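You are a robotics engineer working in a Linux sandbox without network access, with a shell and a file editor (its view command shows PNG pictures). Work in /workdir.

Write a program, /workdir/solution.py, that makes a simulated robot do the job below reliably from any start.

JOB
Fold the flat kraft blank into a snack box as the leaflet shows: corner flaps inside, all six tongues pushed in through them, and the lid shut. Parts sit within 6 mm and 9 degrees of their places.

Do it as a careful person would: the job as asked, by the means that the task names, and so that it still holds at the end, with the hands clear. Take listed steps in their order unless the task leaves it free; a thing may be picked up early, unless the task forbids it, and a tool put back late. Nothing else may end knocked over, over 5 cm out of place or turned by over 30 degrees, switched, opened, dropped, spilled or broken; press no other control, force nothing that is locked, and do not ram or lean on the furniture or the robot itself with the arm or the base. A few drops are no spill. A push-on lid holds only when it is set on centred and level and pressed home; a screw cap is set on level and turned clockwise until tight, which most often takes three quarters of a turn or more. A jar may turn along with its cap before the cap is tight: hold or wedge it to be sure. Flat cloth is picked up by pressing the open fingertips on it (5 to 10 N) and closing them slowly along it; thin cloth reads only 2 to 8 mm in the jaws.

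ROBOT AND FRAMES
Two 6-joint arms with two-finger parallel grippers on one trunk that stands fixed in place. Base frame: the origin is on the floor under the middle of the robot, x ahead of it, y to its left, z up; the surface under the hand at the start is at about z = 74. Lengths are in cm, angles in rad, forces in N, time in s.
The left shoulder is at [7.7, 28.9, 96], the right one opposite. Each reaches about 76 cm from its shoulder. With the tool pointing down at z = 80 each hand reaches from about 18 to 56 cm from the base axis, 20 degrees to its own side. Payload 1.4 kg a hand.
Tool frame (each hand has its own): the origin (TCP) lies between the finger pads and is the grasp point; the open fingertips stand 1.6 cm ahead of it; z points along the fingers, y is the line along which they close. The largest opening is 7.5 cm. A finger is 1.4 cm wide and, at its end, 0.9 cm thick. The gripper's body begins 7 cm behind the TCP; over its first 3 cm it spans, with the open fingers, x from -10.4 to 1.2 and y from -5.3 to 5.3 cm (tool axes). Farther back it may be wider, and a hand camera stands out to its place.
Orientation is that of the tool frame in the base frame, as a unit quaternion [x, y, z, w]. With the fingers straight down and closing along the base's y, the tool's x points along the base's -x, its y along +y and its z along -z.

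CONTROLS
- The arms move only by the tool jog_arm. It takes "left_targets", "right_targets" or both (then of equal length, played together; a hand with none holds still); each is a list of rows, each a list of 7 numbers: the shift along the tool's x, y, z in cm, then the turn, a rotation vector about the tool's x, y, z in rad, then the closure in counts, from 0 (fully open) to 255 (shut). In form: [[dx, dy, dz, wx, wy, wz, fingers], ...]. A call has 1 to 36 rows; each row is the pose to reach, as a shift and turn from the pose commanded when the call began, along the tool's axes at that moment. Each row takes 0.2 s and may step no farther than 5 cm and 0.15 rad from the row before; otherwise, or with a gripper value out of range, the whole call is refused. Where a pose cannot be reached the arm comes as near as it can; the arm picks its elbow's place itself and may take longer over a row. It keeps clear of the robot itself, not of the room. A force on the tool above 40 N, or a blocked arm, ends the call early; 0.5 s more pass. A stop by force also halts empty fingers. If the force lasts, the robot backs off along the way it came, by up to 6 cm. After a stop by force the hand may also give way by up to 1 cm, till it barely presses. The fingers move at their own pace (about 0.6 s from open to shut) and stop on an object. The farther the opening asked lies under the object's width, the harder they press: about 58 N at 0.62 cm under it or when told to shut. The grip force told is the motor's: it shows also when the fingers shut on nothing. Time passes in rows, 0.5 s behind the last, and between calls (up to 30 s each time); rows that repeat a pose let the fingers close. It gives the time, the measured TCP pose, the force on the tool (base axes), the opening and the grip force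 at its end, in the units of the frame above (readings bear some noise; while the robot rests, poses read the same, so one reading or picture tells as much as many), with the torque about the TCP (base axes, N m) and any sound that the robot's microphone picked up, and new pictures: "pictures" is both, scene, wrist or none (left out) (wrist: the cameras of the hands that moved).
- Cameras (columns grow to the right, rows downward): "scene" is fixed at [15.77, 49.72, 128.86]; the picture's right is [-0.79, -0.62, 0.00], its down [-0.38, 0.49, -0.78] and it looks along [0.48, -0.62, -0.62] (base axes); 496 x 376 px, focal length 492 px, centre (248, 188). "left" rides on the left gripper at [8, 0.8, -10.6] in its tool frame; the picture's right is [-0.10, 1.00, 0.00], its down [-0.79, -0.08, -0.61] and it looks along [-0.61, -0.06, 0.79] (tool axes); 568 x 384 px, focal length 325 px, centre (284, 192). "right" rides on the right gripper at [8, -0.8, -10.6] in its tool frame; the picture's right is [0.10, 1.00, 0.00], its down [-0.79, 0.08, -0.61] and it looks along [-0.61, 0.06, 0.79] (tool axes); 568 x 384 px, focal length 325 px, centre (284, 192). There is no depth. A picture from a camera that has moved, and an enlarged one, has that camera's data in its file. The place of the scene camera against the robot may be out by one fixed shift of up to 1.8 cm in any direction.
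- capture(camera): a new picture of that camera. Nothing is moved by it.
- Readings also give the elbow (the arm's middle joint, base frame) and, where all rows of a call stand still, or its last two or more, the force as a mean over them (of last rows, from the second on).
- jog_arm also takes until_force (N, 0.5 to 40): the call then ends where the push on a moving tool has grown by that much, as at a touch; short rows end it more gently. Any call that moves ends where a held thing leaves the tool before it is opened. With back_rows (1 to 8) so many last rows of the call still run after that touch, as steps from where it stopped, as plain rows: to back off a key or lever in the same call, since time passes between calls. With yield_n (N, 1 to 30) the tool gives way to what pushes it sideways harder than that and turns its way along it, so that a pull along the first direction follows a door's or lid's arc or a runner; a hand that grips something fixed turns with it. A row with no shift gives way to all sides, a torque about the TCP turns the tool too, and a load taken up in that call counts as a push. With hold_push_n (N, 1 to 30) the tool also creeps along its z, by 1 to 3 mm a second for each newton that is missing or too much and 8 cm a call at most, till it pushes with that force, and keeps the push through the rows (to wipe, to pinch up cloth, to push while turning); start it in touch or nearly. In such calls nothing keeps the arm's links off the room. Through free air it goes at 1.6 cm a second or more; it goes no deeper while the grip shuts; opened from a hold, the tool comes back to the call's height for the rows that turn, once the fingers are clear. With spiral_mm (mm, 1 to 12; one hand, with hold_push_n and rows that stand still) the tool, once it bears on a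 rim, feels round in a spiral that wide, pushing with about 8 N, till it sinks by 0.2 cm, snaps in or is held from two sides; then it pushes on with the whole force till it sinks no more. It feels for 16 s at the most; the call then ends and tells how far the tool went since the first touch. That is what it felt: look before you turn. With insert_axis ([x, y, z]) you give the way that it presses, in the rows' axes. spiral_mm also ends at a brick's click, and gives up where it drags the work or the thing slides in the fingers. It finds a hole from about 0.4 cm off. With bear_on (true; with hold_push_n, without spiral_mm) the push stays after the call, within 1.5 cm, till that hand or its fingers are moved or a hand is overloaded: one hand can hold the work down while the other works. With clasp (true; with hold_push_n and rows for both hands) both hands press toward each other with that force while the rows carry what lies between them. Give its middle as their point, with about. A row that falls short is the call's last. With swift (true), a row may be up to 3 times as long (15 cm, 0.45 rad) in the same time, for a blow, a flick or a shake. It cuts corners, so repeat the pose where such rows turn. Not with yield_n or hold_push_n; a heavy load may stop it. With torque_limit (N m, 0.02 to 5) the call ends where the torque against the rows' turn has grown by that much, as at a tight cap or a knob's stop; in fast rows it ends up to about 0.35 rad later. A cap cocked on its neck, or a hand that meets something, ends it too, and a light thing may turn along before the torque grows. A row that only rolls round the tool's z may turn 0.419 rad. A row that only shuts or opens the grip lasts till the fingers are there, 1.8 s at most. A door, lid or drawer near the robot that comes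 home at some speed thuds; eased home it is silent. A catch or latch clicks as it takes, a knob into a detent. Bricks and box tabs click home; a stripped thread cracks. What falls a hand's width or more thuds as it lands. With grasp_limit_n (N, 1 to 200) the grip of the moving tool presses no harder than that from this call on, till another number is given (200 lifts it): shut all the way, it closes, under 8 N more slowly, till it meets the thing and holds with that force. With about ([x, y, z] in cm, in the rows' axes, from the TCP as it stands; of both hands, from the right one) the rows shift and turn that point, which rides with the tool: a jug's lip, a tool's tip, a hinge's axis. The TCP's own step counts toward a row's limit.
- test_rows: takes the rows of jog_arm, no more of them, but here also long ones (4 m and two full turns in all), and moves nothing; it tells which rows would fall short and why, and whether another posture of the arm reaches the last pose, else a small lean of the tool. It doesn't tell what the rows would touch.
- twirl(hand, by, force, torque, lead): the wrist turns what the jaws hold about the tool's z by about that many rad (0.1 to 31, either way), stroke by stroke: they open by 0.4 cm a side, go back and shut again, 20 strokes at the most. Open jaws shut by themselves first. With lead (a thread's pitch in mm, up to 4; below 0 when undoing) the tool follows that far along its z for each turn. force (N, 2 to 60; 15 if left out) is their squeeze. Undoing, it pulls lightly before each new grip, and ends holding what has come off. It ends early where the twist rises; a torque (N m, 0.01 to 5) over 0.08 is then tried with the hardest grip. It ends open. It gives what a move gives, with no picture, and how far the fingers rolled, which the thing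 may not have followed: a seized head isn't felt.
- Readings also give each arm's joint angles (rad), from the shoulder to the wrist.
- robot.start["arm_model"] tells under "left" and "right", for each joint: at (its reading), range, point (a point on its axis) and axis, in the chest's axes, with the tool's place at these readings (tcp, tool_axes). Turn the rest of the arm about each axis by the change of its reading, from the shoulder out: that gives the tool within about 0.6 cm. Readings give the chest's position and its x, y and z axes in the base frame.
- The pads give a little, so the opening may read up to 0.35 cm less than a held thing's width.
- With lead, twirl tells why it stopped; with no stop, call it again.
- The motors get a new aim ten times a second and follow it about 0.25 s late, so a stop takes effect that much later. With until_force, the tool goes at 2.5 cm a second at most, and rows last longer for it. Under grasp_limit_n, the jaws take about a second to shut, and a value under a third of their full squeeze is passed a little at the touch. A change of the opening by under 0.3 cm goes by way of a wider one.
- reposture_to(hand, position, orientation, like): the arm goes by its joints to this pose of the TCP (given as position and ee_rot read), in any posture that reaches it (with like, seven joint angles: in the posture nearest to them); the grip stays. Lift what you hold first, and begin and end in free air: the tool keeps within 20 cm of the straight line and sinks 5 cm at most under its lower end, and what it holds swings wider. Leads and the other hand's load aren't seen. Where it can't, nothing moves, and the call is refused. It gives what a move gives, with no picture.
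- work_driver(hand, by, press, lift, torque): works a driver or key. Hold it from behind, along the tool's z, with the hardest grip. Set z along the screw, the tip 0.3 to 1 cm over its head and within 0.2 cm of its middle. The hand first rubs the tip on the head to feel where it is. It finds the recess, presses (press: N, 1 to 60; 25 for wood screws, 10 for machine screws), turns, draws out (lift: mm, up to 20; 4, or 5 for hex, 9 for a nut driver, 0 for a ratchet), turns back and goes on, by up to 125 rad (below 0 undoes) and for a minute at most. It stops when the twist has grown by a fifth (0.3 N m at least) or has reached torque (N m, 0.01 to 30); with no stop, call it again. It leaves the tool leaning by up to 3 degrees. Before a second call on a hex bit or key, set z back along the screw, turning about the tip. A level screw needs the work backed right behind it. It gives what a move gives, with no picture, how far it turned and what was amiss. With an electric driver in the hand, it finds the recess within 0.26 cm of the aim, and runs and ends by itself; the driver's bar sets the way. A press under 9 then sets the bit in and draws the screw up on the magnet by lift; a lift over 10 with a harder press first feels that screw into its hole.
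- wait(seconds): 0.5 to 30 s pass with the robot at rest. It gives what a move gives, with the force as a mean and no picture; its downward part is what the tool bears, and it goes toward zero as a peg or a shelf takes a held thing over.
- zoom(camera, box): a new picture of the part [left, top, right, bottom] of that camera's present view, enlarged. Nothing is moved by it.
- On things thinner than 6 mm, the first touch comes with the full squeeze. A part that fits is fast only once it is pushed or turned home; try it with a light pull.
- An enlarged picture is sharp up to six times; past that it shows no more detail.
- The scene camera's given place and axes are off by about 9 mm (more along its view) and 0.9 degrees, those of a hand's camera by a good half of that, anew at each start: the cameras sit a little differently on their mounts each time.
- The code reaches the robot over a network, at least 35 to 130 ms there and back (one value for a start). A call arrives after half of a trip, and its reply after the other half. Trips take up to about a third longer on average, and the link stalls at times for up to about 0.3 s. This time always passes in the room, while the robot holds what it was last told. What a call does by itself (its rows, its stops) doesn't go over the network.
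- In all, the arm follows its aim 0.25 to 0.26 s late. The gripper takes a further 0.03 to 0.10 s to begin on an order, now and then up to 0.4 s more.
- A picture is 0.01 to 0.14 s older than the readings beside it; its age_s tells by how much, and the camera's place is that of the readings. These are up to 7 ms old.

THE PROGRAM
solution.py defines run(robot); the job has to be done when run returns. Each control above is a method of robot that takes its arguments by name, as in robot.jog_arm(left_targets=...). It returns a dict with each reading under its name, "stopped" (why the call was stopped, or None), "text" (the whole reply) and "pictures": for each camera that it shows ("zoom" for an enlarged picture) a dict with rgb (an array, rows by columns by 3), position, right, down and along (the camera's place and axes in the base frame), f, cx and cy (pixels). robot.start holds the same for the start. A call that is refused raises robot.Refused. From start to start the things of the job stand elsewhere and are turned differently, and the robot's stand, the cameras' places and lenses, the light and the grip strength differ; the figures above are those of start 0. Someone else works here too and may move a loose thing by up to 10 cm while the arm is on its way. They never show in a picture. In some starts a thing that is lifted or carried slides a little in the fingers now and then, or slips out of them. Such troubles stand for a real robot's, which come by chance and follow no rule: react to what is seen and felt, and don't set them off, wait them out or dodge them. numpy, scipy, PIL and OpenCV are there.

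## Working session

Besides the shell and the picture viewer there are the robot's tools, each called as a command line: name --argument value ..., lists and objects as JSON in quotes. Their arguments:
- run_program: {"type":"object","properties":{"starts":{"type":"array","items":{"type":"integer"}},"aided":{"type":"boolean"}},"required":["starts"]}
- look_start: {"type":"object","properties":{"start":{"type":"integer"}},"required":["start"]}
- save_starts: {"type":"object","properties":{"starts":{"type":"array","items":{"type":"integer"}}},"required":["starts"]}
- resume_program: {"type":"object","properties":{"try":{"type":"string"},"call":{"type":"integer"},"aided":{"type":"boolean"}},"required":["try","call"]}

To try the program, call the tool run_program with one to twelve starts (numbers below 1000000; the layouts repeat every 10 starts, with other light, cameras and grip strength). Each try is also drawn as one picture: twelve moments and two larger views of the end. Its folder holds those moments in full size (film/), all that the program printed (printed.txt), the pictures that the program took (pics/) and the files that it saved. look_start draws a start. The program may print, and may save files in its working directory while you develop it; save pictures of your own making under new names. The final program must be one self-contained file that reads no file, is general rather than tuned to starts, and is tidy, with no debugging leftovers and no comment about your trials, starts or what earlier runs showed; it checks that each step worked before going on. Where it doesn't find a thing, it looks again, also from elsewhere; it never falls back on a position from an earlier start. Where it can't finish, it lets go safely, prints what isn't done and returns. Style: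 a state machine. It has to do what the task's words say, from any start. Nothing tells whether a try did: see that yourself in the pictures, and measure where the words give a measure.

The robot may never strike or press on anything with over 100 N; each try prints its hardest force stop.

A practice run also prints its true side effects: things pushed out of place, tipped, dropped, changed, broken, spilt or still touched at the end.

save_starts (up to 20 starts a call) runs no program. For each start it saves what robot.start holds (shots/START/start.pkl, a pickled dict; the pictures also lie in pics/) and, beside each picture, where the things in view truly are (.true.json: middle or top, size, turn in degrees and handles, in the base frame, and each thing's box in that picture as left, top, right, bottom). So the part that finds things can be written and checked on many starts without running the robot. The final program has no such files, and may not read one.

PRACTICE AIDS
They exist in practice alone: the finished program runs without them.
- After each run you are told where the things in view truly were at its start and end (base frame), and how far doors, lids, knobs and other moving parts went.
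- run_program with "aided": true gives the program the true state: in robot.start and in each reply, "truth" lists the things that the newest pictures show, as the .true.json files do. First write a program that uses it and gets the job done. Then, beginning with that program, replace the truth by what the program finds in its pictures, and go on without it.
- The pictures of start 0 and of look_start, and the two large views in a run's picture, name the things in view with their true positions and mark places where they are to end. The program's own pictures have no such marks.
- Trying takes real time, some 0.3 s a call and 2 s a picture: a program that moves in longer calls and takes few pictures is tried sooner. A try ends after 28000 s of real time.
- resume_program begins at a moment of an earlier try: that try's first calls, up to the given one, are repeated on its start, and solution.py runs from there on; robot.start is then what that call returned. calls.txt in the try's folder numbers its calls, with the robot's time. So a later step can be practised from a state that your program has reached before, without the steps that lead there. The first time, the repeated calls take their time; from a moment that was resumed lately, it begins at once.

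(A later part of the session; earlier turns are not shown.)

```bash
cd /workdir; cat src/i_job.py
```

```text
from h_work import *  # DEV

# ---------------------------------------------------------------- the job


CORNER_FLAPS = ("frontflapL", "frontflapR", "backflapL", "backflapR")
WALL_TONGUES = ("fronttongue", "backtongue")
BENT = (62, 70)  # The angles within which a wall's tongue is left.
MOST_TRIES, MOST_TROUBLES = 9, 14


class Job(Work):
    """The state machine. Each state works at one part and ends with a look; the card as then seen tells the next."""

    def __init__(self, rig):
        super().__init__(rig, Card(Pose((50, -3, TABLE + 0.03)), AS_CUT), np.zeros((0, 3)))
        self.table, self.found, self.unsure = None, False, False
        self.tries, self.misses, self.troubles, self.aims = Counter(), Counter(), 0, {}

    def run(self):
        """Gives what is not done, or None."""
        while True:
            state, part = self.next_state()
            if state is None:
                return None
            step = " ".join(filter(None, (state.__name__.replace("_", " "), part)))
            if self.tried(state, part) >= MOST_TRIES or self.troubles >= MOST_TROUBLES:
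                return step
            DEV.state(self, state, part)  # DEV
            self.tries[state.__name__, part] += 1
            try:
                state(part)
                self.waver *= state == self.look_again
            except (Trouble, ValueError, IndexError) as trouble:  # The latter arise where pictures show too little.
                DEV.trouble(self, trouble)  # DEV
                print(f"{step}: {trouble}")
                self.troubles, self.waver, self.unsure = self.troubles + 1, self.waver + 1, True
                self.worked.update({part} & set(PANELS))
                self.release()

    def tried(self, state, part=None):
        return self.tries[state.__name__, part]

    def release(self):
        """Stop pushing, let go, and draw both hands back from the card."""
        for hand in self.rig.hands:
            with suppress(Trouble):
                self.rig.press(hand, 0 * Z)
        for hand in self.rig.hands:
            if np.linalg.norm(card_skin(self.card, hand.pose.p) - hand.pose.p, axis=1).min() < 2.5:
                with suppress(Trouble):
                    self.rig.grip(hand, max(hand.gap, 1.5))
                    self.withdraw(hand)
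            with suppress(Trouble):
                self.rig.move(hand, hand.target.shifted(2 * Z))

    def finish(self):
        for hand in self.rig.hands:
            with suppress(Trouble):
                self.park(hand)

    # Which state comes next.

    def next_state(self):
        if self.table is None:
            return (self.calibrate if self.found else self.find), None
        if self.unsure:
            return self.look_again, None
        if self.bent:
            return self.check_tongue, self.bent[0]
        if self.card.upright():
            return self.next_while_upright()
        if min(self.card.angles["floor"], self.card.angles["front"]) < 75:
            return self.next_while_open()
        return self.next_while_on_back()

    def outside(self, state, part, low, high, angle=None):
        """Whether a part's angle calls for a state. The bounds widen a little with each further try."""
        slack = 0.5 * max(self.tried(state, part) - 1, 0)
        return not low - slack <= (self.card.angles[part] if angle is None else angle) <= high + slack

    def astray(self, goal, shift, degrees):
        apart, angle = self.card.pose.gap(goal)
        return apart > shift or angle > np.radians(degrees)

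    def next_while_open(self):
        angles = self.card.angles
        begun = any(angles[flap] > 30 for flap in CORNER_FLAPS)
        if angles["floor"] < 10 and self.astray(self.folding_place(), *((2.5, 9) if begun else (1.2, 4))):
            return self.place, None
        for flap in CORNER_FLAPS:
            if self.outside(self.set_corner_flap, flap, 77, 95):
                return self.set_corner_flap, flap
        for side in "RL":
            if any(self.outside(self.bend_tongues, "wall" + side, *BENT, angles[end + side]) for end in WALL_TONGUES):
                return self.bend_tongues, "wall" + side
            if self.outside(self.lean_wall, "wall" + side, 50, 67):
                return self.lean_wall, "wall" + side
        return self.roll_up, None

    def next_while_on_back(self):
        angles = self.card.angles
        for wall in ("wallL", "wallR"):
            if angles[wall] < (70 if self.tried(self.slide_out) else 79):
                return self.shut_wall, wall
        if angles["lidtongueL"] < 20 and angles["lidtongueR"] < 20:
            if not self.tried(self.slide_out) or self.astray(self.lid_place(), 2.5, 9):
                return self.slide_out, None
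            for skirt in ("skirtR", "skirtL"):
                if self.outside(self.set_skirt, skirt, 85, 91.5):
                    return self.set_skirt, skirt
            for side in "RL":
                if self.outside(self.set_lid_flap, "lidflap" + side, max(89, angles["skirt" + side] + 0.5), 94):
                    return self.set_lid_flap, "lidflap" + side
        for tongue in ("lidtongueR", "lidtongueL"):
            if self.outside(self.push_lid_tongue, tongue, 28, 75):
                return self.push_lid_tongue, tongue
        return self.stand_up, None

    def next_while_upright(self):
        if self.card.angles["lid"] < 25 and not self.tried(self.shut_lid):
            if self.astray(self.standing_place(), 2.5, 7):
                return self.tuck_flap, "frontflapR"
            for flap in ("frontflapR", "frontflapL"):
                if not self.tried(self.tuck_flap, flap) or self.outside(self.tuck_flap, flap, 0, 97):
                    return self.tuck_flap, flap
        if self.card.angles["lid"] < 84:
            return self.shut_lid, None
        for rim, first, later in (("lip", 180, 81), ("skirtL", 86, 82), ("skirtR", 86, 82)):
            if self.card.angles[rim] < (later if self.tried(self.press_rim, rim) else first):
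                return self.press_rim, rim
        return None, None

    def folding_place(self):
        """Where the box is folded: lid toward the robot, back wall on the table, room on both sides."""
        x = max(self.table.edge + 11, np.clip(self.table.edge + 13.8, 48.5, 52))
        return Pose((x, max(self.lid_place().p[1], np.interp(x, (49, 52.5), (-3, 7))), TABLE + 0.03), turn(Z, 90))

    def lid_place(self):
        """Where the lid is folded: all of it on the table."""
        y = np.clip(self.table.low[:, 1].max(initial=-99) + 22.3, -3, 9)
        return Pose((max(39, self.table.edge + 3.1) + PARTS["lip"][1][1], y, TABLE + 0.03), turn(Z, 90))

    def standing_place(self, heading=182):
        """Where the box is shut: on its floor, with its front toward the left hand."""
        floor = Pose((max(46, self.table.edge + 8), 9, TABLE + 0.03), turn(Z, heading))
        return floor @ self.card.frames["floor"].inv() @ self.card.pose

    # The states.

    def find(self, _):
        """Find the blank: with the fixed camera, then with the arms out of its way, then with each hand's."""
        rig, attempt = self.rig, (self.tried(self.find) - 1) % 4
        for hand in rig.hands if attempt else ():
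            self.stand_aside(hand)
        if attempt > 1:
            self.go(rig.hands[attempt - 2], self.overlook(rig.hands[attempt - 2]))
        fit = find_card(self.card, rig.view(rig.hands[attempt - 2]) if attempt > 1 else rig.scene(), 180 if attempt else 60)
        DEV.note("found", fit.support(), fit.card.pose.p)  # DEV
        if fit.share() > 0.72 and fit.support()[0] > 200:
            self.card, self.found = fit.card, True
            self.things = leaning_board(self.card.pose.p[0] + 13)

    def calibrate(self, _):
        """Look at the blank from many sides to learn where the hands truly are, and map the table."""
        rig, self.found = self.rig, False
        calibration = Calibration(rig.hands, self.card)
        for hand in rig.hands:
            self.stand_aside(hand)
        for hand in rig.hands:
            for pose in self.vantages(hand, 10):
                with suppress(Trouble):
                    self.go(hand, pose)
                    calibration.add_sight(hand, rig.view(hand))
            self.stand_aside(hand)
            if calibration.count(hand) < 8:
                raise Trouble(f"the {hand.name} camera does not see the blank stay in its place")
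        self.card = self.seen = calibration.card
        self.go(rig.left, self.overlook(rig.left))
        self.sight(rig.left)
        self.table = Table(self.card, calibration.views())
        self.things, self.unsure = self.table.things, False

    def look_again(self, _):
        """Find out how the card lies after a trouble. If the hands' cameras failed to, the fixed one looks first."""
        if self.tried(self.look_again) > 1:
            for hand in self.rig.hands:
                self.stand_aside(hand)
            scene = self.rig.scene()
            self.card = max((find_card(card, scene, 180) for card in (self.card, self.seen)), key=Fit.merit).card
        self.survey("back", [name for name in PANELS if self.card.angles[name] != self.seen.angles[name]])
        self.unsure, self.tries["look_again", None] = False, 0

    def place(self, _):
        self.survey("back", [self.drag(self.folding_place()), "lid"])

    def set_corner_flap(self, flap):
        _, point, way, _ = PARTS[flap]
        self.set_upright(flap, 86, (152, 81), PARTS[flap][0], (-2 * way[0], max(point[1], -7.6)), "floor")

    def bend_tongues(self, wall):
        """Raise a side wall and bend its tongues in."""
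        side, hand = wall[-1], self.hand_at(wall)
        tongues = [end + side for end in WALL_TONGUES if not BENT[0] <= self.card.angles[end + side] <= BENT[1]]
        other, pin_at = self.rig.other(hand), (-2.5 * SIDES[side], 0)
        clamps = [tongue_clamp(hand, self.card.folded(**{wall: angle}), end + side, bend)
                  for end in WALL_TONGUES for angle, bend in ((93, 57), (80, 26))]
        if self.card.angles[wall] < 69:
            self.fold(wall, 138, 77, "floor", pin_at, clamps)
        else:
            self.pin(other, [self.card], "floor", pin_at, [(touch.pose(), ONE_FINGER) for touch in clamps])
        for tongue in tongues:
            miss = np.clip(65 - self.card.angles[tongue], -6, 6) if self.card.angles[tongue] > 45 else 0
            self.aims[tongue] = np.clip(self.aims.get(tongue, 36) + 0.7 * miss, 28, 44)
            self.crease(tongue, HOLDS[self.misses[tongue] % len(HOLDS)], self.aims[tongue])
        self.unpin(other)
        self.survey(wall, [wall])

    def check_tongue(self, tongue):
        """Measure a tongue that has been bent. A lip that has dropped shows that neither of the lid's tongues holds."""
        if tongue.startswith("lid") and self.card.angles["lip"] < 75:
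            self.card = self.seen = self.card.folded(lidtongueL=0, lidtongueR=0)
        else:
            self.gauge(tongue)
        self.misses[tongue] += self.card.angles[tongue] < 55
        self.bent.remove(tongue)

    def lean_wall(self, wall):
        """Leave a side wall leaning outward, for the corner flaps to pass its tongues."""
        self.set_upright(wall, 60, (125, 47), "floor", (-2.5 * SIDES[wall[-1]], 0), wall)

    def roll_up(self, _):
        """Lift the front wall and roll it over, so that the floor rises too and the box lies on its back wall."""
        rig, card = self.rig, self.card
        cards = ([card.folded(front=front) for front in np.linspace(card.angles["front"], 90, 8)]
                 + [card.folded(front=90, floor=floor) for floor in np.linspace(card.angles["floor"], 90, 7)[1:]])
        roller, side = (rig.left, "L") if card.pose.p[1] > -1 else (rig.right, "R")
        holder, sign = rig.other(roller), roller.model.side
        lifts = [(Lift(roller, cards, "front", along, dip, (-lean, -lean / 2, 0, 0), 88, 1.5), 0.05 * lean)
                 for along, dip, lean in product((0, 2 * sign), (60, 70), (12, 16, 20, 24))]
        lift = self.pick(roller, [(lift, lift.stations, cost) for lift, cost in lifts], self.alone(roller))
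        point, back = (sign, np.clip(card.pose.p[0] - self.table.edge - 0.5, 9.5, 11.3)), card.pose.R[:, 1]
        leaving = [Touch(cards[-1], card.at("back", point) + share * (6 * back + 5 * Z), Z,
                         ride=turn(card.pose.R[:, 0], 22 * share)) for share in (0.3, 0.6, 1)]
        axes = self.pin(holder, [card, cards[-1]], "back", point, [(touch.pose(), SHUT) for touch in lift.stations],
                        choices=grid(holder, range(-50, 16, 10), (35, 40, 45, 50), range(60, 121, 10)), leaving=leaving)
        self.lift(roller, lift, 2)
        if (roller.pose.p - roller.target.p) @ lift.out < -0.7:
            self.worked.add("front")
            raise Trouble("the front wall does not rise")
        for touch in lift.over:
            roller.push = -(2.5 + 3.5 * touch.normal[2] ** 2) * touch.normal
            self.follow(roller, [touch], step=0.7)
            DEV.note("roll", touch.card.angles["floor"], roller.pose.p - roller.target.p)  # DEV
        self.seat(roller)
        DEV.note("rolled", roller.pose.p - roller.target.p, holder.pose.p - holder.target.p)  # DEV
        DEV.truth("rolled", "floor", "front", "wallL", "wallR")  # DEV
        if roller.pose.p[2] > roller.target.p[2] + 0.6:
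            roller.push = 0 * Z
            self.follow(roller, lift.over[::-1], step=0.7)
            self.worked.update(("floor", "front"))
            self.card = card.folded(floor=35, front=35)
            raise Trouble("the floor does not come upright")
        shift = self.shove(roller, holder)
        rig.press(holder, 0 * Z)
        rig.move(holder, *[touch.pose(axes).shifted(shift) for touch in leaving])
        self.park(holder)
        DEV.truth("unpinned", "floor", "front", "wallL", "wallR")  # DEV
        self.push_wall(side)

    def shove(self, roller, holder):
        """Slide the box in from the table's edge, over which its lid would tip it. Gives the shift."""
        rig, room, before = self.rig, self.card.pose.p[0] - self.table.edge, roller.pose.p
        if room > 13.3:
            return np.zeros(3)
        roller.push, holder.push = -2.5 * Z, 2.5 * X - 6 * Z
        rig.play({hand: hand.line([hand.target.shifted((15 - room) * X)], 0.25) for hand in (roller, holder)}, 2)
        holder.push = -8 * Z
        rig.play({holder: [(holder.goal, SHUT)]}, 2)
        self.seat(roller)
        shift = (roller.pose.p - before)[0] * X
        self.card = self.card.moved(self.card.pose.shifted(shift))
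        DEV.note("shoved", roller.pose.p - before, roller.pose.p - roller.target.p, holder.pose.p - holder.target.p)  # DEV
        DEV.truth("shoved", "floor", "front", "wallL", "wallR")  # DEV
        return shift

    def seat(self, roller):
        """Bear down on the rolled box until its floor and its front wall rest on the corner flaps."""
        self.rig.press(roller, 2 * self.card.pose.R[:, 1] - 6 * Z)
        self.rig.press(roller, -4 * Z)

    def wall_stroke(self, side, beside=None):
        wall, hand = "wall" + side, self.hand_at(side)
        stations = [bearing(self.card.folded(**{wall: angle}), wall, on_panel(wall, 0, 1.3))
                    for angle in np.linspace(self.card.angles[wall], 83, 3)]
        return stations, self.choose(hand, stations, *from_the_side(hand), beside)

    def push_wall(self, side):
        """While the other hand bears on the front wall, shut a side wall so that its tongues enter the flaps."""
        rig, hand = self.rig, self.hand_at(side)
        stations, axes = self.wall_stroke(side)
        self.go(hand, stations[0].pose(axes).shifted(2 * stations[0].normal))
        self.follow(hand, stations, axes, 0.4, 1)
        rig.press(hand, -1.5 * stations[-1].normal)
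        DEV.truth("door", "floor", "front", "wall" + side, "frontflap" + side, "backflap" + side)  # DEV
        rig.press(hand, 0 * Z)
        self.withdraw(hand)
        self.unpin(rig.other(hand))
        self.survey("front", ["floor", "front", "wall" + side])

    def shut_wall(self, wall):
        side, hand = wall[-1], self.hand_at(wall)
        stations, axes = self.wall_stroke(side, self.alone(hand))
        self.pin(self.rig.other(hand), [self.card], "front", on_panel("front", 0, 3.5),
                 [(touch.pose(axes), SHUT) for touch in stations], 5)
        self.push_wall(side)

    def slide_out(self, _):
        """Squeeze both side walls home, and slide the box away until the whole lid lies on the table."""
        self.clasp(glide(self.card.pose, self.lid_place(), 17, 1))
        self.survey("lid", ["wallL", "wallR"])

    def set_skirt(self, skirt):
        """Once the lip's flap stands beside the skirt, the lip is pinned flat to keep that flap out of the way."""
        base, y = ("lip", 25.3) if self.card.angles["lidflap" + skirt[-1]] > 45 else ("lid", 19)
        self.set_upright(skirt, 88, (149.5, 85), base, (-2.5 * SIDES[skirt[-1]], y), "lid")

    def set_lid_flap(self, flap):
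        self.set_upright(flap, 92, (161.5, 88.5), "lip", (-2 * SIDES[flap[-1]], 25.3), "lid")

    def set_upright(self, name, rest, first_aims, base, pin_at, focus):
        """Lay a panel over, or bend it back, so that it stays at the rest angle.

        The first aims tell how far to go in each case. Each miss corrects the aim for the next try."""
        back = bool(self.card.angles[name] > rest)
        aim = self.aims.get((name, back), first_aims[back])
        (self.lean_out if back else self.fold)(name, aim, rest, base, pin_at)
        self.unpin(self.rig.other(self.hand_at(name)))
        self.survey(focus, [name, "lip" if focus == "lid" else "front"])
        if self.card.angles[name] > 40:
            self.aims[name, back] = min(aim + np.clip(rest - self.card.angles[name], -10, 10) / (1 if back else 0.8), 174)

    def hold_lip(self, side):
        """Take the lip with the hand of the other side and hold it upright, its flaps inside the skirts.

        A lip that lies on the table is first brought within reach by tipping the box at a skirt."""
        rig, card, hand, skirt = self.rig, self.card, self.hand_at(side), "skirt" + side
        holder, tilt = rig.other(hand), 12 * (card.angles["lip"] < 30)
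        tipped = [card.moved(hinge(card.creases["floor"][0], card.pose.R[:, 0], angle) @ card.pose)
                  for angle in np.linspace(tilt, 0, 6)]
        cards = [state.folded(lip=angle)
                 for state, angle in zip(tipped, np.linspace(min(card.angles["lip"] + 32, 90.5), 90.5, 6))]
        beside = [(tongue_poke(hand, cards[-1], "lidtongue" + side, POKE).pose(), OPEN)]
        self.park(holder)
        if tilt:
            self.pinch(hand, *self.pinch_stroke(hand, tipped[::-1], skirt, -2, 1.2, 2, slants=(-45, 45)), 15)
            beside.append((hand.target, 2))
        else:
            self.park(hand)
        stations, axes = self.pinch_stroke(holder, cards, "lip", -3 * SIDES[side], 1.3, 5.5 if tilt else 3.5, beside,
                                           range(-45, 46, 5))
        self.pinch(holder, stations[:1], axes, 25)
        DEV.truth("taken", "lip", "lidflapL", "lidflapR", "skirtL", "skirtR"); DEV.shot(self)  # DEV
        if tilt:
            self.let_go(hand)
        self.follow(holder, stations[1:], axes, 0.5, 1)
        rig.press(holder, -2 * Z)

    def push_lid_tongue(self, tongue):
        holder = self.rig.other(self.hand_at(tongue))
        self.hold_lip(tongue[-1])
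        self.poke(tongue)
        self.rig.press(holder, 0 * Z)
        self.let_go(holder)
        self.survey("lid", ["lip"])

    def stand_up(self, _):
        """Take a skirt and tip the box on its lower edge from its back onto its floor, swinging it to suit the wrist."""
        card, hand, swing = self.card.folded(skirtR=90.5), self.rig.left, 70
        edge, end = card.creases["floor"][0], card.moved(self.standing_place(90 + swing)).creases["floor"][0]
        cards = [card.moved(hinge(edge, Z, swing * t).shifted(t * (end - edge))
                            @ hinge(edge, card.pose.R[:, 0], card.angles["floor"] * t) @ card.pose)
                 for t in np.linspace(0, 1, 13)]
        cards.append(cards[-1].moved(cards[-1].pose.shifted(cards[-1].pose.R[:, 2])))
        self.park(self.rig.right)
        self.pinch(hand, *self.pinch_stroke(hand, cards, "skirtR", -1, 1.4, 2, slants=range(30, 56, 5)), 20)
        DEV.truth("stood", "lid", "lip", "skirtL", "skirtR"); DEV.shot(self, (-20, -50, 15))  # DEV
        self.rig.grip(hand, 2)
        self.rig.move(hand, hand.target.shifted(5 * self.card.pose.R[:, 2] + 1.5 * Z), step=0.7)
        self.survey("floor", ["lid"])

    def tuck_flap(self, flap):
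        """Pinch a front flap against its side wall, for the tongue drags it inward on its way through.

        The fingers' wide side is kept raised, clear of the tongue. They also bring the box to its place."""
        hand, wall, card = self.rig.left, "wall" + flap[-1], self.card.folded(**{flap: 90})
        stations = [carry(card.moved(pose), wall, on_panel(wall, -0.5, 1), gap=4.5)
                    for pose in glide(card.pose, self.standing_place(), 4, 1)]
        choices = pinch_axes(wall, range(-50, 51, 5))
        self.park(self.rig.right)
        self.pinch(hand, stations, self.choose(hand, stations, choices[choices[:, :2, 0] @ PARTS[wall][2] < 0]), 12)
        DEV.truth("tucked", wall, flap, "fronttongue" + flap[-1], hand=hand); DEV.shot(self)  # DEV
        self.let_go(hand)
        self.survey("floor", [flap])

    def shut_lid(self, _):
        """Straddle the ridge between lid and lip, and bear it down along its arc, which also holds the box in place."""
        rig, card = self.rig, self.card
        hand, across = rig.left, card.pose.R[:, 0]
        cards = [card.folded(lid=angle) for angle in np.linspace(card.angles["lid"], 90, 10)]
        stations = [Touch(state, state.creases["lip"][0], gap=2, lead=(0, 0, -0.9), without=("lid", "lip"),
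                          ride=turn(across, np.interp(state.angles["lid"], (0, 90), (-25, 10)))) for state in cards]
        self.stand_aside(rig.right)
        axes = self.choose(hand, stations, np.array([turn(card.pose.R[:, 2], lean) @ aim(-Z, x=way * across)
                                                     for lean in range(-40, 41, 5) for way in (1, -1)]))
        self.go(hand, stations[0].pose(axes).backed(3), 2)
        self.follow(hand, stations[:1], axes, 0.5)
        DEV.truth("on", "lid", "lip"); DEV.shot(self, (-20, -50, 15))  # DEV
        self.follow(hand, stations[1:], axes, 0.6)
        rig.press(hand, -7 * Z)
        DEV.truth("pressed", "lid", "lip", "skirtL", "skirtR", "lidtongueL", "lidtongueR")  # DEV
        rig.press(hand, 0 * Z)
        self.withdraw(hand)
        self.survey("lid", ["lid"])

    def press_rim(self, name):
        """Press the lip against the front wall, so that the lid's tongues come free of the side walls,
        or press back a skirt that its tongue has pushed outward."""
        rig, card, hand = self.rig, self.card, self.rig.left
        point = on_panel(name, -2 if name == "lip" else 1.5, 0.7)
        stations = [bearing(card.folded(**{name: angle}), name, point) for angle in (84, 90)]
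        normal = stations[0].normal
        before = Touch(card, stations[0].point + 1.5 * normal, normal)
        axes = self.choose(hand, stations + [before],
                           grid(hand, range(-135, 1, 15), range(15, 86, 10), range(-120, 121, 30)),
                           lambda R: R[:, :, 2] @ normal, self.alone(hand), free=True)
        self.pin(rig.right, [card], "lid", (-2 if name == "lip" else -2 * SIDES[name[-1]], 18),
                 [(touch.pose(axes), SHUT) for touch in stations])
        self.go(hand, before.pose(axes))
        self.follow(hand, stations[:1], axes, 0.4, 1)
        for force in (2, 4.5, 1, 4.5, 0):
            rig.press(hand, -force * normal)
            rig.call("wait", seconds=1)
        DEV.shot(self, (-20, -50, 15))  # DEV
        self.follow(hand, [before], axes, 0.7)
        self.withdraw(hand)
        self.unpin(rig.right)
        self.survey("lid", ["lid", name])


def run(robot):
    job = DEV.begin(robot) if DEV.resume else None  # DEV
    job = job or DEV.begin(robot, Job(Rig(robot)))  # DEV
    if not job:  # DEV
        job = Job(Rig(robot))  # DEDENT
    undone = job.run()
    job.finish()
    print(f"Not done: {undone}, and the steps after it." if undone else "The box is folded and shut.")
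    DEV.end(job)  # DEV
```

```bash
cd /workdir; cat src/devhook.py dev/go.py dev/build.py
```

```text
"""Development-only printing and checking against the truth."""
import numpy as np, time, pickle
class D:
    aided=True; fake=False; rig=None; shots=[]; verbose=True; looks=True; off=None; t0=time.time()
    def say(s,tag,hand,R,cost,worst):
        if s.verbose or worst>0.3:
            import xp; print(f'   {tag} {hand.name[0].upper()} {xp.aer(hand.model.side,R)} {cost:.1f}/{worst:.1f}')
    def note(s,tag,*v): print('  ',tag,*[np.round(x,2) if not isinstance(x,str) else x for x in v])
    def true(s,n=None):
        r=s.rig.robot; t=r.fresh(r.n if n is None else n)
        if 'back' in t: t['floor']=t.pop('back')
        return t
    def truth(s,tag,*names,hand=None):
        if not s.looks or s.fake or not s.aided or (s.looks is not True and tag not in s.looks): return
        r=s.rig.robot; n=r.n+1; b=r.box
        for cam in ([hand.name,s.rig.other(hand).name,'scene'] if hand else ['scene','left','right']):
            s.rig.picture(cam); t=s.true(n); b=r.box
            if all(k in t for k in names): break
        print('  ',tag,*[f'{k}={t.get(k,"?")}' for k in names],f"box={b[0]['centre'][:2]} {b[0]['yaw']:.0f} t{b[0]['tilt']}" if b and b[1]>=n and not hand else '',f'gap={hand.opening} off={np.round(hand.pose.p-hand.target.p,2)}' if hand else '')
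    def shot(s,w,eye=(-45,-10,30)):
        if s.fake:
            import viz; s.shots.append(viz.render(w.card,[(h.pose,h.gap) for h in w.rig.hands],eye,at=w.card.corners('back').mean(0)+[3,0,5]))
    def fitted(s,w,fit):
        import devkit; from a_geom import rotvec
        r=w.rig.robot; t=s.true(r.n-4); c=fit.card; F=c.frames['floor']
        show=[f"{n}={a:.0f}"+(f"({t[n]:.0f})" if n in t and abs(t[n]-a)>1.5 else '' if n in t else '?') for n,a in c.angles.items() if abs(a-w.card.angles[n])>2 or abs(t.get(n,a)-a)>2.5]
        print(f'  SEEN {r.n} t={time.time()-s.t0:.0f}',fit.support(),np.round(c.pose.p[:2],1),'%.1f'%np.degrees(np.arctan2(F.R[1,0],F.R[0,0])),*show)
        devkit.save(f'seen_{r.n}.png',np.hstack([devkit.draw(v,c,1.2) for v in fit.views]))
        for v in fit.views: v.fields={}
        pickle.dump((w.card,[(v.rgb,v.f,v.centre,v.prior) for v in fit.views],t),open(f'seen_{r.n}.pkl','wb'))
    def sighted(s,w,hand,fit,error,free):
        import devkit
        print('   sight',fit.support(),np.round(error@hand.pose.p-hand.pose.p,2),*[round(fit.card.angles[n],1) for n in free])
        devkit.save(f'sight_{w.rig.robot.n}.png',devkit.draw(fit.views[0],fit.card,1.5))
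    def table(s,t,wood,deep,pale,slope):
        import cv2
        im=np.zeros(wood.shape+(3,),'u1'); im[wood]=(150,110,60); im[deep]=(255,220,0); im[pale]=(200,200,255)
        im=cv2.resize(im[::-1,::-1],None,fx=2.4,fy=2.4,interpolation=0); uv=lambda x,y:(int((43.75-y)*4.8),int((81.75-x)*4.8))
        cv2.line(im,uv(t.edge,44),uv(t.edge,-44),(255,0,0)); cv2.line(im,uv(20,t.end),uv(90,t.end),(255,0,0)); cv2.line(im,uv(t.foot+44*slope,44),uv(t.foot-44*slope,-44),(255,0,0))
        for p in t.low: cv2.circle(im,uv(*p[:2]),1,(0,120,0),-1)
        s.map=im; cv2.imwrite('map.png',im[...,::-1])
        print(f'  TABLE edge {t.edge} end {t.end} foot {t.foot:.1f} slope {slope:.2f} low {len(t.low)} ymax {t.low[:,1].max(initial=-99)}')
    resume=None; stop=None; patch=None; cpu0=0
    def begin(s,robot,job=None):
        import devkit,sys,os
        sys.stdout=open('log.txt','w',buffering=1); s.t0=time.time()
        if s.resume:
            job=pickle.load(open('/workdir/runs/%s/snap_%d.pkl'%s.resume,'rb')); job.__dict__.setdefault('worked',set()); job.__dict__.setdefault('waver',0); job.__dict__.setdefault('bent',[]); job.rig.robot=devkit.Proxy(robot,s.resume[1])
            if s.patch: s.patch(job)
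        else: job.rig.robot=devkit.Proxy(robot)
        s.rig=job.rig; s.aided='truth' in robot.start
        return job
    def state(s,w,state,part):
        n=getattr(w.rig.robot,'n',0)
        if not s.fake: pickle.dump(w,open(f'snap_{n}.pkl','wb'))
        print(f'STATE {n} {state.__name__} {part or ""} t={time.time()-s.t0:.0f} cpu={time.process_time():.0f}')
        if s.stop and s.stop(w,state.__name__,part): raise StopIteration
    def trouble(s,w,e):
        import traceback
        print('TROUBLE',getattr(w.rig.robot,'n',0),str(e)[:200].replace('\n',' '),'<',' '.join(f.name for f in traceback.extract_tb(e.__traceback__)[1:]))
        if s.fake: raise StopIteration
    holds=None; dislike={}
    def hold(s,tongue,hold,k):
        if s.holds and k==0: hold=s.holds[np.random.default_rng().integers(len(s.holds))]
        print('   HOLD',tongue,hold,k); return hold
    def pretend(s,w):
        a=w.card.angles
        w.card=w.card.folded(**{k:v for k,v in dict(skirtL=87,skirtR=87,lidflapL=94,lidflapR=94,frontflapL=86,frontflapR=86,backflapL=86,backflapR=86).items() if a[k]>60})
        w.seen=w.card
    def gauged(s,w,tongue):
        print('   GAUGE',tongue,w.card.angles[tongue],s.true(w.rig.robot.n-12).get(tongue,'?'))
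    def end(s,w):
        if s.fake: return
        r=w.rig.robot; pickle.dump(w,open(f'snap_{r.n}.pkl','wb')); n=r.n
        print(f'END {n} t={time.time()-s.t0:.0f} cpu={time.process_time():.0f}')
        if not s.aided: return
        import i_job as J
        w.rig.picture('scene')
        if w.card.upright():
            for h in w.rig.hands:
                for hd,dip,roll in ((-90,55,0),(-20,55,0),(-60,78,0)):
                    if all(k in s.true(n) for k in J.NAMES[1:]): break
                    try:
                        w.go(h,J.Touch(w.card,w.card.corners('lid').mean(0)-3*J.Z,lead=h.model.camera_in_hand()@(0,-6,28)).pose(J.held(h,hd,dip,roll))); w.rig.picture(h.name)
                    except J.Trouble: pass
                w.park(h)
        t=s.true(n); old=s.true(0); want=lambda k:36 if 'lidtongue' in k else 65 if 'tongue' in k else 90
        bad=[k for k in J.NAMES[1:] if abs(old.get(k,0)-want(k))>9]
        print('FINAL','OK' if not bad else 'BAD '+','.join(bad),*[f"{k}={old.get(k,0):.0f}{'' if k in t else '?'}" for k in J.NAMES[1:]],r.box and (r.box[0]['centre'],r.box[0]['yaw'],r.box[0]['tilt']))
    def store(s,w,view,tag):
        if s.fake: return
        r=w.rig.robot
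        pickle.dump((w.card,[(view.rgb,view.f,view.centre,view.prior)],s.true(r.n-8)),open(f'{tag}_{r.n}.pkl','wb'))
DEV=D()
"""Freeze src and write a dev solution.py.  usage: go.py [python statements run before the job]"""
import sys,shutil,os,time
d='/workdir/frozen/%d'%time.time(); shutil.copytree('/workdir/src',d,ignore=shutil.ignore_patterns('__pycache__'))
open('/workdir/solution.py','w').write(f'''import sys,traceback
sys.path.insert(0,{d!r}); import i_job
sys.path.insert(0,'/workdir/dev')
from xp import *
DEV.verbose=False; DEV.looks=False
{chr(10).join(sys.argv[1:])}
def run(robot):
    out=sys.stdout
    try: i_job.run(robot)
    except StopIteration: print('STOPPED',DEV.rig.robot.n)
    except Exception: traceback.print_exc(file=sys.stdout)
    sys.stdout=out
''')
"""Concatenate src into the single-file solution.  usage: build.py [out]"""
import glob,re,sys
HEAD='''"""Fold a flat kraft blank into a snack box with two arms.

The job is a state machine (class Job). A model of the card, with an angle for each crease, is fitted to the hands'
pictures after every step, and that state tells which step comes next or has to be made again:

  find, calibrate      find the blank, learn where the hands truly are, map the table
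  place                slide the blank to where both hands reach it
  set_corner_flap      stand the four corner flaps up
  bend_tongues         raise each side wall and bend its two tongues in
  check_tongue         measure a tongue that has been bent
  lean_wall, roll_up   lean the side walls out, and roll floor and front wall up between them
  shut_wall, slide_out shut the side walls, their tongues through the corner flaps, and squeeze them home
  set_skirt, set_lid_flap, push_lid_tongue
                       fold the lid's rim, its flaps inside, and push its two tongues in through them
  stand_up, tuck_flap  tip the box onto its floor and lay the front flaps against the side walls
  shut_lid, press_rim  shut the lid and press its rim home

Lengths are in cm, forces in N; angles of creases are in degrees.
"""
'''
parts=[]
for f in sorted(glob.glob('/workdir/src/[a-i]_*.py')):
    lines=[]
    for l in open(f).read().split('\n'):
        if l.endswith('# DEV'): continue
        if l.endswith('  # DEDENT'): l=l[4:-len('  # DEDENT')]
        lines.append(l)
    parts.append('\n'.join(lines).strip('\n'))
text=HEAD+'\n\n\n'.join(parts)+'\n'
assert 'DEV' not in text
out=sys.argv[1] if len(sys.argv)>1 else '/workdir/solution.py'
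open(out,'w').write(text); compile(text,out,'exec')
print(out,text.count('\n'),'lines; longest',max(map(len,text.split('\n'))))
```

```bash
cd /workdir; sed -n 1,330p src/h_work.py
```

```text
from g_plan import *  # DEV

# ---------------------------------------------------------------- strokes

MIRROR = np.diag([1.0, -1, 1])
ONE_FINGER = 2.5  # The opening at which one finger works alone.
POKE = 69  # How far a skirt's tongue is pushed in, in degrees: the table allows no more. It springs back to about 40.
# How deep a finger goes in over a wall's tongue, and how far toward the lid. After a miss the next is tried.
HOLDS = ((0.6, 0.18), (0.6, 0.3), (0.55, 0), (0.5, 0.2), (0.6, -0.15))


def held(hand, heading, dip, roll):
    """Tool axes from the left hand's heading, dip and roll in degrees; the right hand's are their mirror image."""
    R = turn(Z, heading) @ turn(Y, dip - 90) @ DOWN @ turn(Z, roll)
    return R if hand.model.side > 0 else MIRROR @ R @ MIRROR


def grid(hand, headings, dips, rolls):
    return np.array([held(hand, heading, dip, roll) for heading in headings for dip in dips for roll in rolls])


def from_above(hand):
    return grid(hand, range(-90, 1, 15), (35, 45, 55, 65, 75), range(-120, 121, 30))


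def from_the_side(hand):
    """Tool axes with which to push toward the other hand, and how much each is disliked."""
    return grid(hand, range(-90, -29, 15), (15, 25, 35), range(-120, 121, 30)), lambda R: hand.model.side * R[:, 1, 2]


def lower_finger(R):
    return -np.sign(R[2, 1])


def on_panel(name, along, inset):
    """A point of a panel: so far along its crease from the middle, and so far in from its outer edge."""
    _, point, way, (x0, x1, y0, y1) = PARTS[name]
    length = (x1 - x0) * abs(way[0]) + (y1 - y0) * abs(way[1])
    return vec(*point) + (length - inset) * vec(*way) + along * np.abs(way[::-1])


def bearing(card, name, point, **options):
    """The station at which the fingertips bear on the outside of a panel."""
    return Touch(card, card.at(name, point, -0.05), -card.frames[name].R[:, 2], without=(name,), **options)


def carry(card, name, point, **options):
    """The station at which the jaws lie on both sides of a panel. The stroke's axes are then the panel's own."""
    return Touch(card, card.at(name, point), ride=card.frames[name].R, without=(name,), **options)


def glide(start, goal, count, lead=1.8):
    """Poses of the card from start to goal, with the shift ahead of the turn."""
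    return [Pose(start.toward(goal, min(1, lead * t)).p, start.toward(goal, t).R) for t in np.linspace(0, 1, count)]


def pinch_axes(name, slants):
    """Axes, in a panel's frame, of jaws that take its outer edge, at these slants in degrees."""
    way = vec(*PARTS[name][2], 0)
    return np.array([turn(Z, slant) @ aim(-way, y=side * Z) for slant in slants for side in (1, -1)])


def slip_under(card, name, along, finger, depth=0.6):
    """Stations at which one finger comes down beside a panel's outer edge and slides under it."""
    def station(inset, height, **options):
        x, y, _ = card.at(name, on_panel(name, along, inset))
        return Touch(card, vec(x, y, TABLE + height), Z, ONE_FINGER, finger, **options)
    edge = card.at(name, on_panel(name, along, 0))[2] - TABLE
    low = max(0.08, edge - 1.3)
    return [station(-1.3, edge + 1.5), station(-1.3, low), station(depth, low, without=(name,))]


class Drag:
    """A stroke in which the jaws hold a panel and carry the card through the stations.

    A panel that lies low is first lifted from below, while the other hand pins the floor."""

    def __init__(self, hand, card, name, along, stations, axes, low):
        self.hand, self.name, self.stations, self.axes = hand, name, stations, axes
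        self.lying, self.under = stations[0].ride @ axes, []
        if low:
            finger, point = lower_finger(self.lying), on_panel(name, along, 1.0)
            self.under = slip_under(card, name, along, finger)
            self.rise = [bearing(card.folded(**{name: angle}), name, point, gap=ONE_FINGER, finger=finger)
                         for angle in (22, 30, 38)]
            self.pin_at = (-0.2 * point[0], 3)
            self.beside = [(self.under[1].pose(self.lying), ONE_FINGER), (stations[0].pose(axes), ONE_FINGER)]


class Lift:
    """A stroke in which the side of the shut fingers bears on a panel's edge, lifts it and lays the panel over.

    The cards are the states that it goes through. The hand dips along the crease, and leans outward by so many
    degrees at the panel's slopes of 25, 90, 150 and 180. From the slope `upright` on, the fingertips bear on its face."""

    def __init__(self, hand, cards, name, along, dip, leans, upright=45, inset=0.8):
        first, side, edge = cards[0], hand.model.side, on_panel(name, along, 0)
        self.out = first.pose.R @ (*PARTS[name][2], 0)
        crease = np.cross(Z, self.out)
        ahead = crease * np.sign(crease @ (1, -side, 0))
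        heading = np.c_[ahead, np.cross(Z, ahead), Z]

        def slope(card):
            way = card.frames[name].R @ (*PARTS[name][2], 0)
            return 90 + np.degrees(np.arctan2(-way @ self.out, way[2]))

        def axes(card):
            return turn(crease, np.interp(slope(card), (25, 90, 150, 180), leans)) @ heading @ held(hand, 0, dip, 0)

        def on_edge(card, away=0.0, up=0.0):
            corner = (TIP_HALF, -np.sign(axes(card)[:, 1] @ self.out) * TIP_THICK / 2, 0)
            return Touch(card, card.at(name, edge) + away * self.out + (up - below) * Z, lead=corner,
                         ride=axes(card), without=(name,))

        def on_face(card):
            point = on_panel(name, along, np.interp(slope(card), (90, 120), (0.8, inset)))
            return bearing(card, name, point, ride=axes(card))

        below = np.clip(first.at(name, edge)[2] - TABLE - 0.03, 0, 0.8)
        self.on_table = below < 0.8
        self.above, self.beside, self.begun = on_edge(first, 1.0, 2.5), on_edge(first, 1.0), on_edge(first, 0, 0.7)
        self.met = on_edge(first)
        self.rise = [on_edge(card) for card in cards if 16 < slope(card) <= upright - 20]
        self.over = [on_face(card) for card in cards if slope(card) > upright]
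        self.stations = [self.beside, on_edge(first, -1.5), self.over[0]] + self.rise[::-3] + self.over[::-3]


def tongue_jaws(hand, card, tongue, bend, slant):
    """For jaws at `bend` degrees to a tongue's panel: their frame at its root (x along the fingers' way,
    z toward the finger that lies on the panel's edge), their axes, and how high that edge is in the frame."""
    panel, root, way, _ = PARTS[tongue]
    way = vec(*way, 0)
    frame = card.folded(**{tongue: bend}).frames[tongue] @ Pose((*root, 0), np.c_[way, np.cross(Z, way), Z])
    strip = np.abs(on_panel(panel, 0, 0)[0] - root[0])
    return frame, aim(X, y=-hand.model.side * Z) @ turn(Y, -slant), strip * np.sin(np.radians(bend))


def finger_corner(axes, slant, depth):
    """Where, in the frame of a tongue, a slanting finger's corner lies when it is so deep in and in the middle."""
    short, long = depth * np.tan(np.radians(slant)), depth / np.tan(np.radians(slant))
    return depth * X + (min(long, 2 * TIP_HALF / np.cos(np.radians(slant)) - short) - short) / 2 * np.cross(axes[:, 1], X)


def tongue_clamp(hand, card, tongue, bend, hold=HOLDS[0], slant=25, gap=None, back=0.0):
    """The station at which the jaws hold the strip between a tongue's root and the panel's edge."""
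    frame, axes, edge = tongue_jaws(hand, card, tongue, bend, slant)
    corner = finger_corner(axes, slant, hold[0]) + (0, -hand.model.side * hold[1], edge / 2)
    return Touch(card, frame @ corner, gap=gap or edge + 0.1,
                 lead=(TIP_HALF, 0, back), ride=frame.R @ axes, without=(PARTS[tongue][0],))


def tongue_poke(hand, card, tongue, angle, bend=POKE, slant=25, depth=0.5, back=0.0):
    """The station at which the lower finger of the open hand, at `bend` to the panel, holds a tongue at an angle."""
    frame, axes, _ = tongue_jaws(hand, card, tongue, bend, slant)
    point = tongue_jaws(hand, card, tongue, angle, slant)[0] @ finger_corner(axes, slant, depth)
    return Touch(card, point, gap=OPEN, lead=(TIP_HALF, hand.model.side * OPEN / 2, back), ride=frame.R @ axes,
                 without=(PARTS[tongue][0],))


def tongue_rule(hand, card, tongue, bend, reach, slant=25, gap=3.0):
    """The station at which one finger lies on the panel's edge like a rule and reaches so far over the tongue."""
    frame, axes, edge = tongue_jaws(hand, card, tongue, bend, slant)
    return Touch(card, frame @ (reach, 0, edge - 0.15 - gap / 2), gap=gap, lead=(0, 0, -0.5), ride=frame.R @ axes,
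                 without=(PARTS[tongue][0],))


# ---------------------------------------------------------------- the hands at the card

class Work:
    """What the hands do at the card. With the lid toward the robot, the left hand has the card's right side."""

    def __init__(self, rig, card, things):
        """The card is as it is believed to be, and `seen` as it last was seen. `worked` holds the creases that may
        have changed, `bent` the tongues that are yet to be measured. `waver` grows with each trouble in a row,
        and lets other plans than the best have their turn."""
        self.rig, self.card, self.seen, self.things = rig, card, card, things
        self.worked, self.bent, self.waver = set(), [], 0

    def best(self, costs, scale=0.4):
        return np.argmin(costs + scale * self.waver * RANDOM.uniform(size=len(costs)))

    def hand_at(self, name):
        return self.rig.left if name[-1] == "R" else self.rig.right

    def room(self, hand, beside=None):
        """What the hand has to keep clear of, with the other hand where it is, or at some stations."""
        other = self.rig.other(hand)
        places = [(other.goal, other.gap)] if beside is None else [(other.joints_for(p), gap) for p, gap in beside]
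        return Room(hand, self.things, other, places)

    def alone(self, hand):
        return [(self.parked(self.rig.other(hand)), SHUT)]

    def choose(self, hand, touches, choices, liking=lambda R: 0, beside=None, free=False):
        """The best of some tool axes for a stroke. Where they are free and room is short, others near them are tried."""
        room = self.room(hand, beside)
        cost, worst = stroke_cost(room, touches, choices, liking)
        for spread in (0.1, 0.05) if free and worst[np.argmin(cost)] > 0 else ():
            choices = np.array([rot(RANDOM.normal(0, spread * (k > 0), 3)) @ R
                                for R in choices[np.argsort(cost)[:4]] for k in range(20)])
            cost, worst = stroke_cost(room, touches, choices, liking)
        best = self.best(cost)
        DEV.say("choose", hand, touches[0].ride @ choices[best], cost[best], worst[best])  # DEV
        if not np.isfinite(cost[best]):
            raise Trouble(f"the {hand.name} hand has no way to reach the card")
        return choices[best]

    def pick(self, hand, strokes, beside=None):
        """The best of some strokes, each given with its stations and a cost of its own."""
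        room = self.room(hand, beside)
        costs = [stroke_cost(room, stations)[0][0] + cost for _, stations, cost in strokes]
        if not np.isfinite(min(costs)):
            raise Trouble(f"the {hand.name} hand has no way to reach the card")
        DEV.say("pick", hand, strokes[np.argmin(costs)][1][0].ride, min(costs), stroke_cost(room, strokes[np.argmin(costs)][1])[1][0])  # DEV
        return strokes[self.best(costs)][0]

    def go(self, hand, pose, gap=SHUT):
        end = hand.joints_for(pose)
        if np.abs(end - hand.goal).max() > 1e-3 or gap != hand.gap:
            way = find_way(self.room(hand), hand.goal, end, max(gap, hand.gap), self.card)
            if way is None:
                raise Trouble(f"the {hand.name} hand finds no free way")
            self.rig.play({hand: hand.swing(way, gap)})
            if np.linalg.norm(hand.pose.p - pose.p) > 0.5:
                DEV.note("LAG", hand.name, hand.pose.p - pose.p, hand.checks, hand.goal)  # DEV
                self.rig.await_rest(hand)
                DEV.note("REST", hand.name, hand.pose.p - pose.p)  # DEV
            hand.check()

    def follow(self, hand, touches, axes=np.eye(3), step=1.0, rest=0):
        """Run through the stations, and take the card to be as at the last."""
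        self.rig.move(hand, *[touch.pose(axes) for touch in touches], step=step, rest=rest)
        self.card = touches[-1].card

    def parked(self, hand):
        return Pose((33, 24 * hand.model.side, 90), held(hand, -20, 75, 0))

    def overlook(self, hand):
        return Pose((41, 10 * hand.model.side, 95), held(hand, -60, 80, 0))

    def stand_aside(self, hand):
        self.go(hand, Pose((28, 36 * hand.model.side, 97), DOWN))

    def park(self, hand):
        self.go(hand, self.parked(hand))

    def withdraw(self, hand, distance=3.0):
        """Draw a hand back along its fingers, or, where the arm does not allow that, as nearly so as it can."""
        hand.push, back = np.zeros(3), -hand.target.R[:, 2]
        ways = [unit(back + share * aside) for share in (0, 0.4, 0.8, 1.6) for aside in (Z, X, -X)]
        ends = [hand.target.shifted(distance * way) for way in ways]
        self.rig.move(hand, next((end for end in ends if hand.model.joints_for(end) is not None), ends[0]), step=0.7)

    def pin(self, hand, cards, name, point, beside, force=12, choices=None, leaving=(), waiting=None):
        """Press on a panel that lies on the table, so that it stays there while the other hand works beside.

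        That hand first goes to where it is waiting. A wrist that stands over the fingertips presses hardest."""
        touches = [Touch(card, card.at(name, point, 0.03), Z) for card in cards]
        axes = self.choose(hand, touches + list(leaving), from_above(hand) if choices is None else choices,
                           lambda R: 0.04 * np.linalg.norm(R[:, :2] @ WRIST_IN_HAND, axis=1), beside, free=True)
        if waiting:
            self.park(hand)
        self.go(self.rig.other(hand), *waiting or self.alone(hand)[0])
        self.go(hand, touches[0].pose(axes).shifted(3 * Z))
        self.follow(hand, touches[:1], axes, step=0.7)
        self.rig.press(hand, -force * Z)
        return axes

    def unpin(self, hand):
        self.rig.press(hand, 0 * Z)
        self.rig.move(hand, hand.target.backed(1.5).shifted(2 * Z))

    def look_at(self, hand, point):
        nominal = held(hand, -65, 78, 0)
        touch = Touch(self.card, point, lead=hand.model.camera_in_hand() @ (0, -6, 28))
        axes = self.choose(hand, [touch], grid(hand, range(-95, -15, 15), (62, 70, 78, 86), (-15, 0, 15)),
                           lambda R: 2 * (3 - (R * nominal).sum((1, 2))))
        self.go(hand, touch.pose(axes))

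    def look_from(self, hand, eye, point):
        """Bring the camera to a place, with the fingers opened out of its way."""
        camera = hand.model.camera_in_hand()
        touch, way = Touch(self.card, eye, gap=OPEN, lead=camera.p), unit(point - eye)
        axes = self.choose(hand, [touch], grid(hand, range(-90, 91, 15), range(66, 99, 8), range(-60, 61, 20)),
                           lambda R: 6 * np.linalg.norm(way @ R @ camera.R - unit((0, -0.3, 1)), axis=1))
        self.go(hand, touch.pose(axes), OPEN)

    def vantages(self, hand, count):
        """Poses over the blank whose views tell most about the arm's model, the first from high above."""
        model, random, room = hand.model, np.random.default_rng(1), self.room(hand)
        eye, middle, found = model.camera_in_hand(), self.card.at("back", (0, 6)), []
        for _ in range(1500):
            R = held(hand, *random.uniform((-90, 30, -120), (20, 90, 120)))
            lead = eye @ (random.uniform(20, 30) * vec(0, -0.25, 1))
            pose = Pose(middle + random.uniform(-4, 4, 3) * (1, 1, 0) - R @ lead, R)
            q = model.joints_for(pose, 0.2) if (R @ eye.R)[2, 2] < -0.5 and pose.p[2] > TABLE + 6 else None
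            if q is None or q[2] < 0.6:
                continue
            if room.shortfall(q[None], pose.p[None], R[None], SHUT, np.zeros((0, 3)))[0] < -3.5:
                found.append((pose, q, model.camera_slopes(q) * CAL_SPREAD * np.repeat((10, 300), 3)[:, None]))
        known, chosen = np.eye(len(CAL_MEAN)), []
        while found and len(chosen) < count:
            gains = [np.linalg.slogdet(known + slopes.T @ slopes)[1] for _, _, slopes in found]
            chosen.append(found.pop(np.argmax(gains)))
            known += chosen[-1][2].T @ chosen[-1][2]
        poses, q = [self.overlook(hand)], hand.goal
        while chosen:
            pose, q, _ = chosen.pop(np.argmin([np.abs(item[1] - q) @ LEVERS for item in chosen]))
            poses.append(pose)
        return poses

    def survey(self, focus, doubtful=()):
        """Look at the card with both hands, about a panel's middle, and fit its state."""
        views = []
        for hand in self.rig.hands:
            self.park(hand)
        for hand in self.rig.hands:
            self.look_at(hand, self.card.corners(focus).mean(0) + 2 * hand.model.side * Y)
            views.append(self.rig.view(hand))
        if DEV.fake: return DEV.pretend(self)  # DEV
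        self.worked.update(doubtful)
        fit = recognise(self.card, views, doubtful, self.worked)
        if fit.share() < 0.85:
            fit = max(fit, recognise(self.seen, views, doubtful, self.worked), key=Fit.merit)
        DEV.fitted(self, fit)  # DEV
        if fit.share() < (0.68 if fit.card.upright() else 0.75):  # The edges inside a standing box are dim.
            raise Trouble("the card is not to be seen")
        self.card = self.seen = fit.card

    def sight(self, hand, free=()):
```

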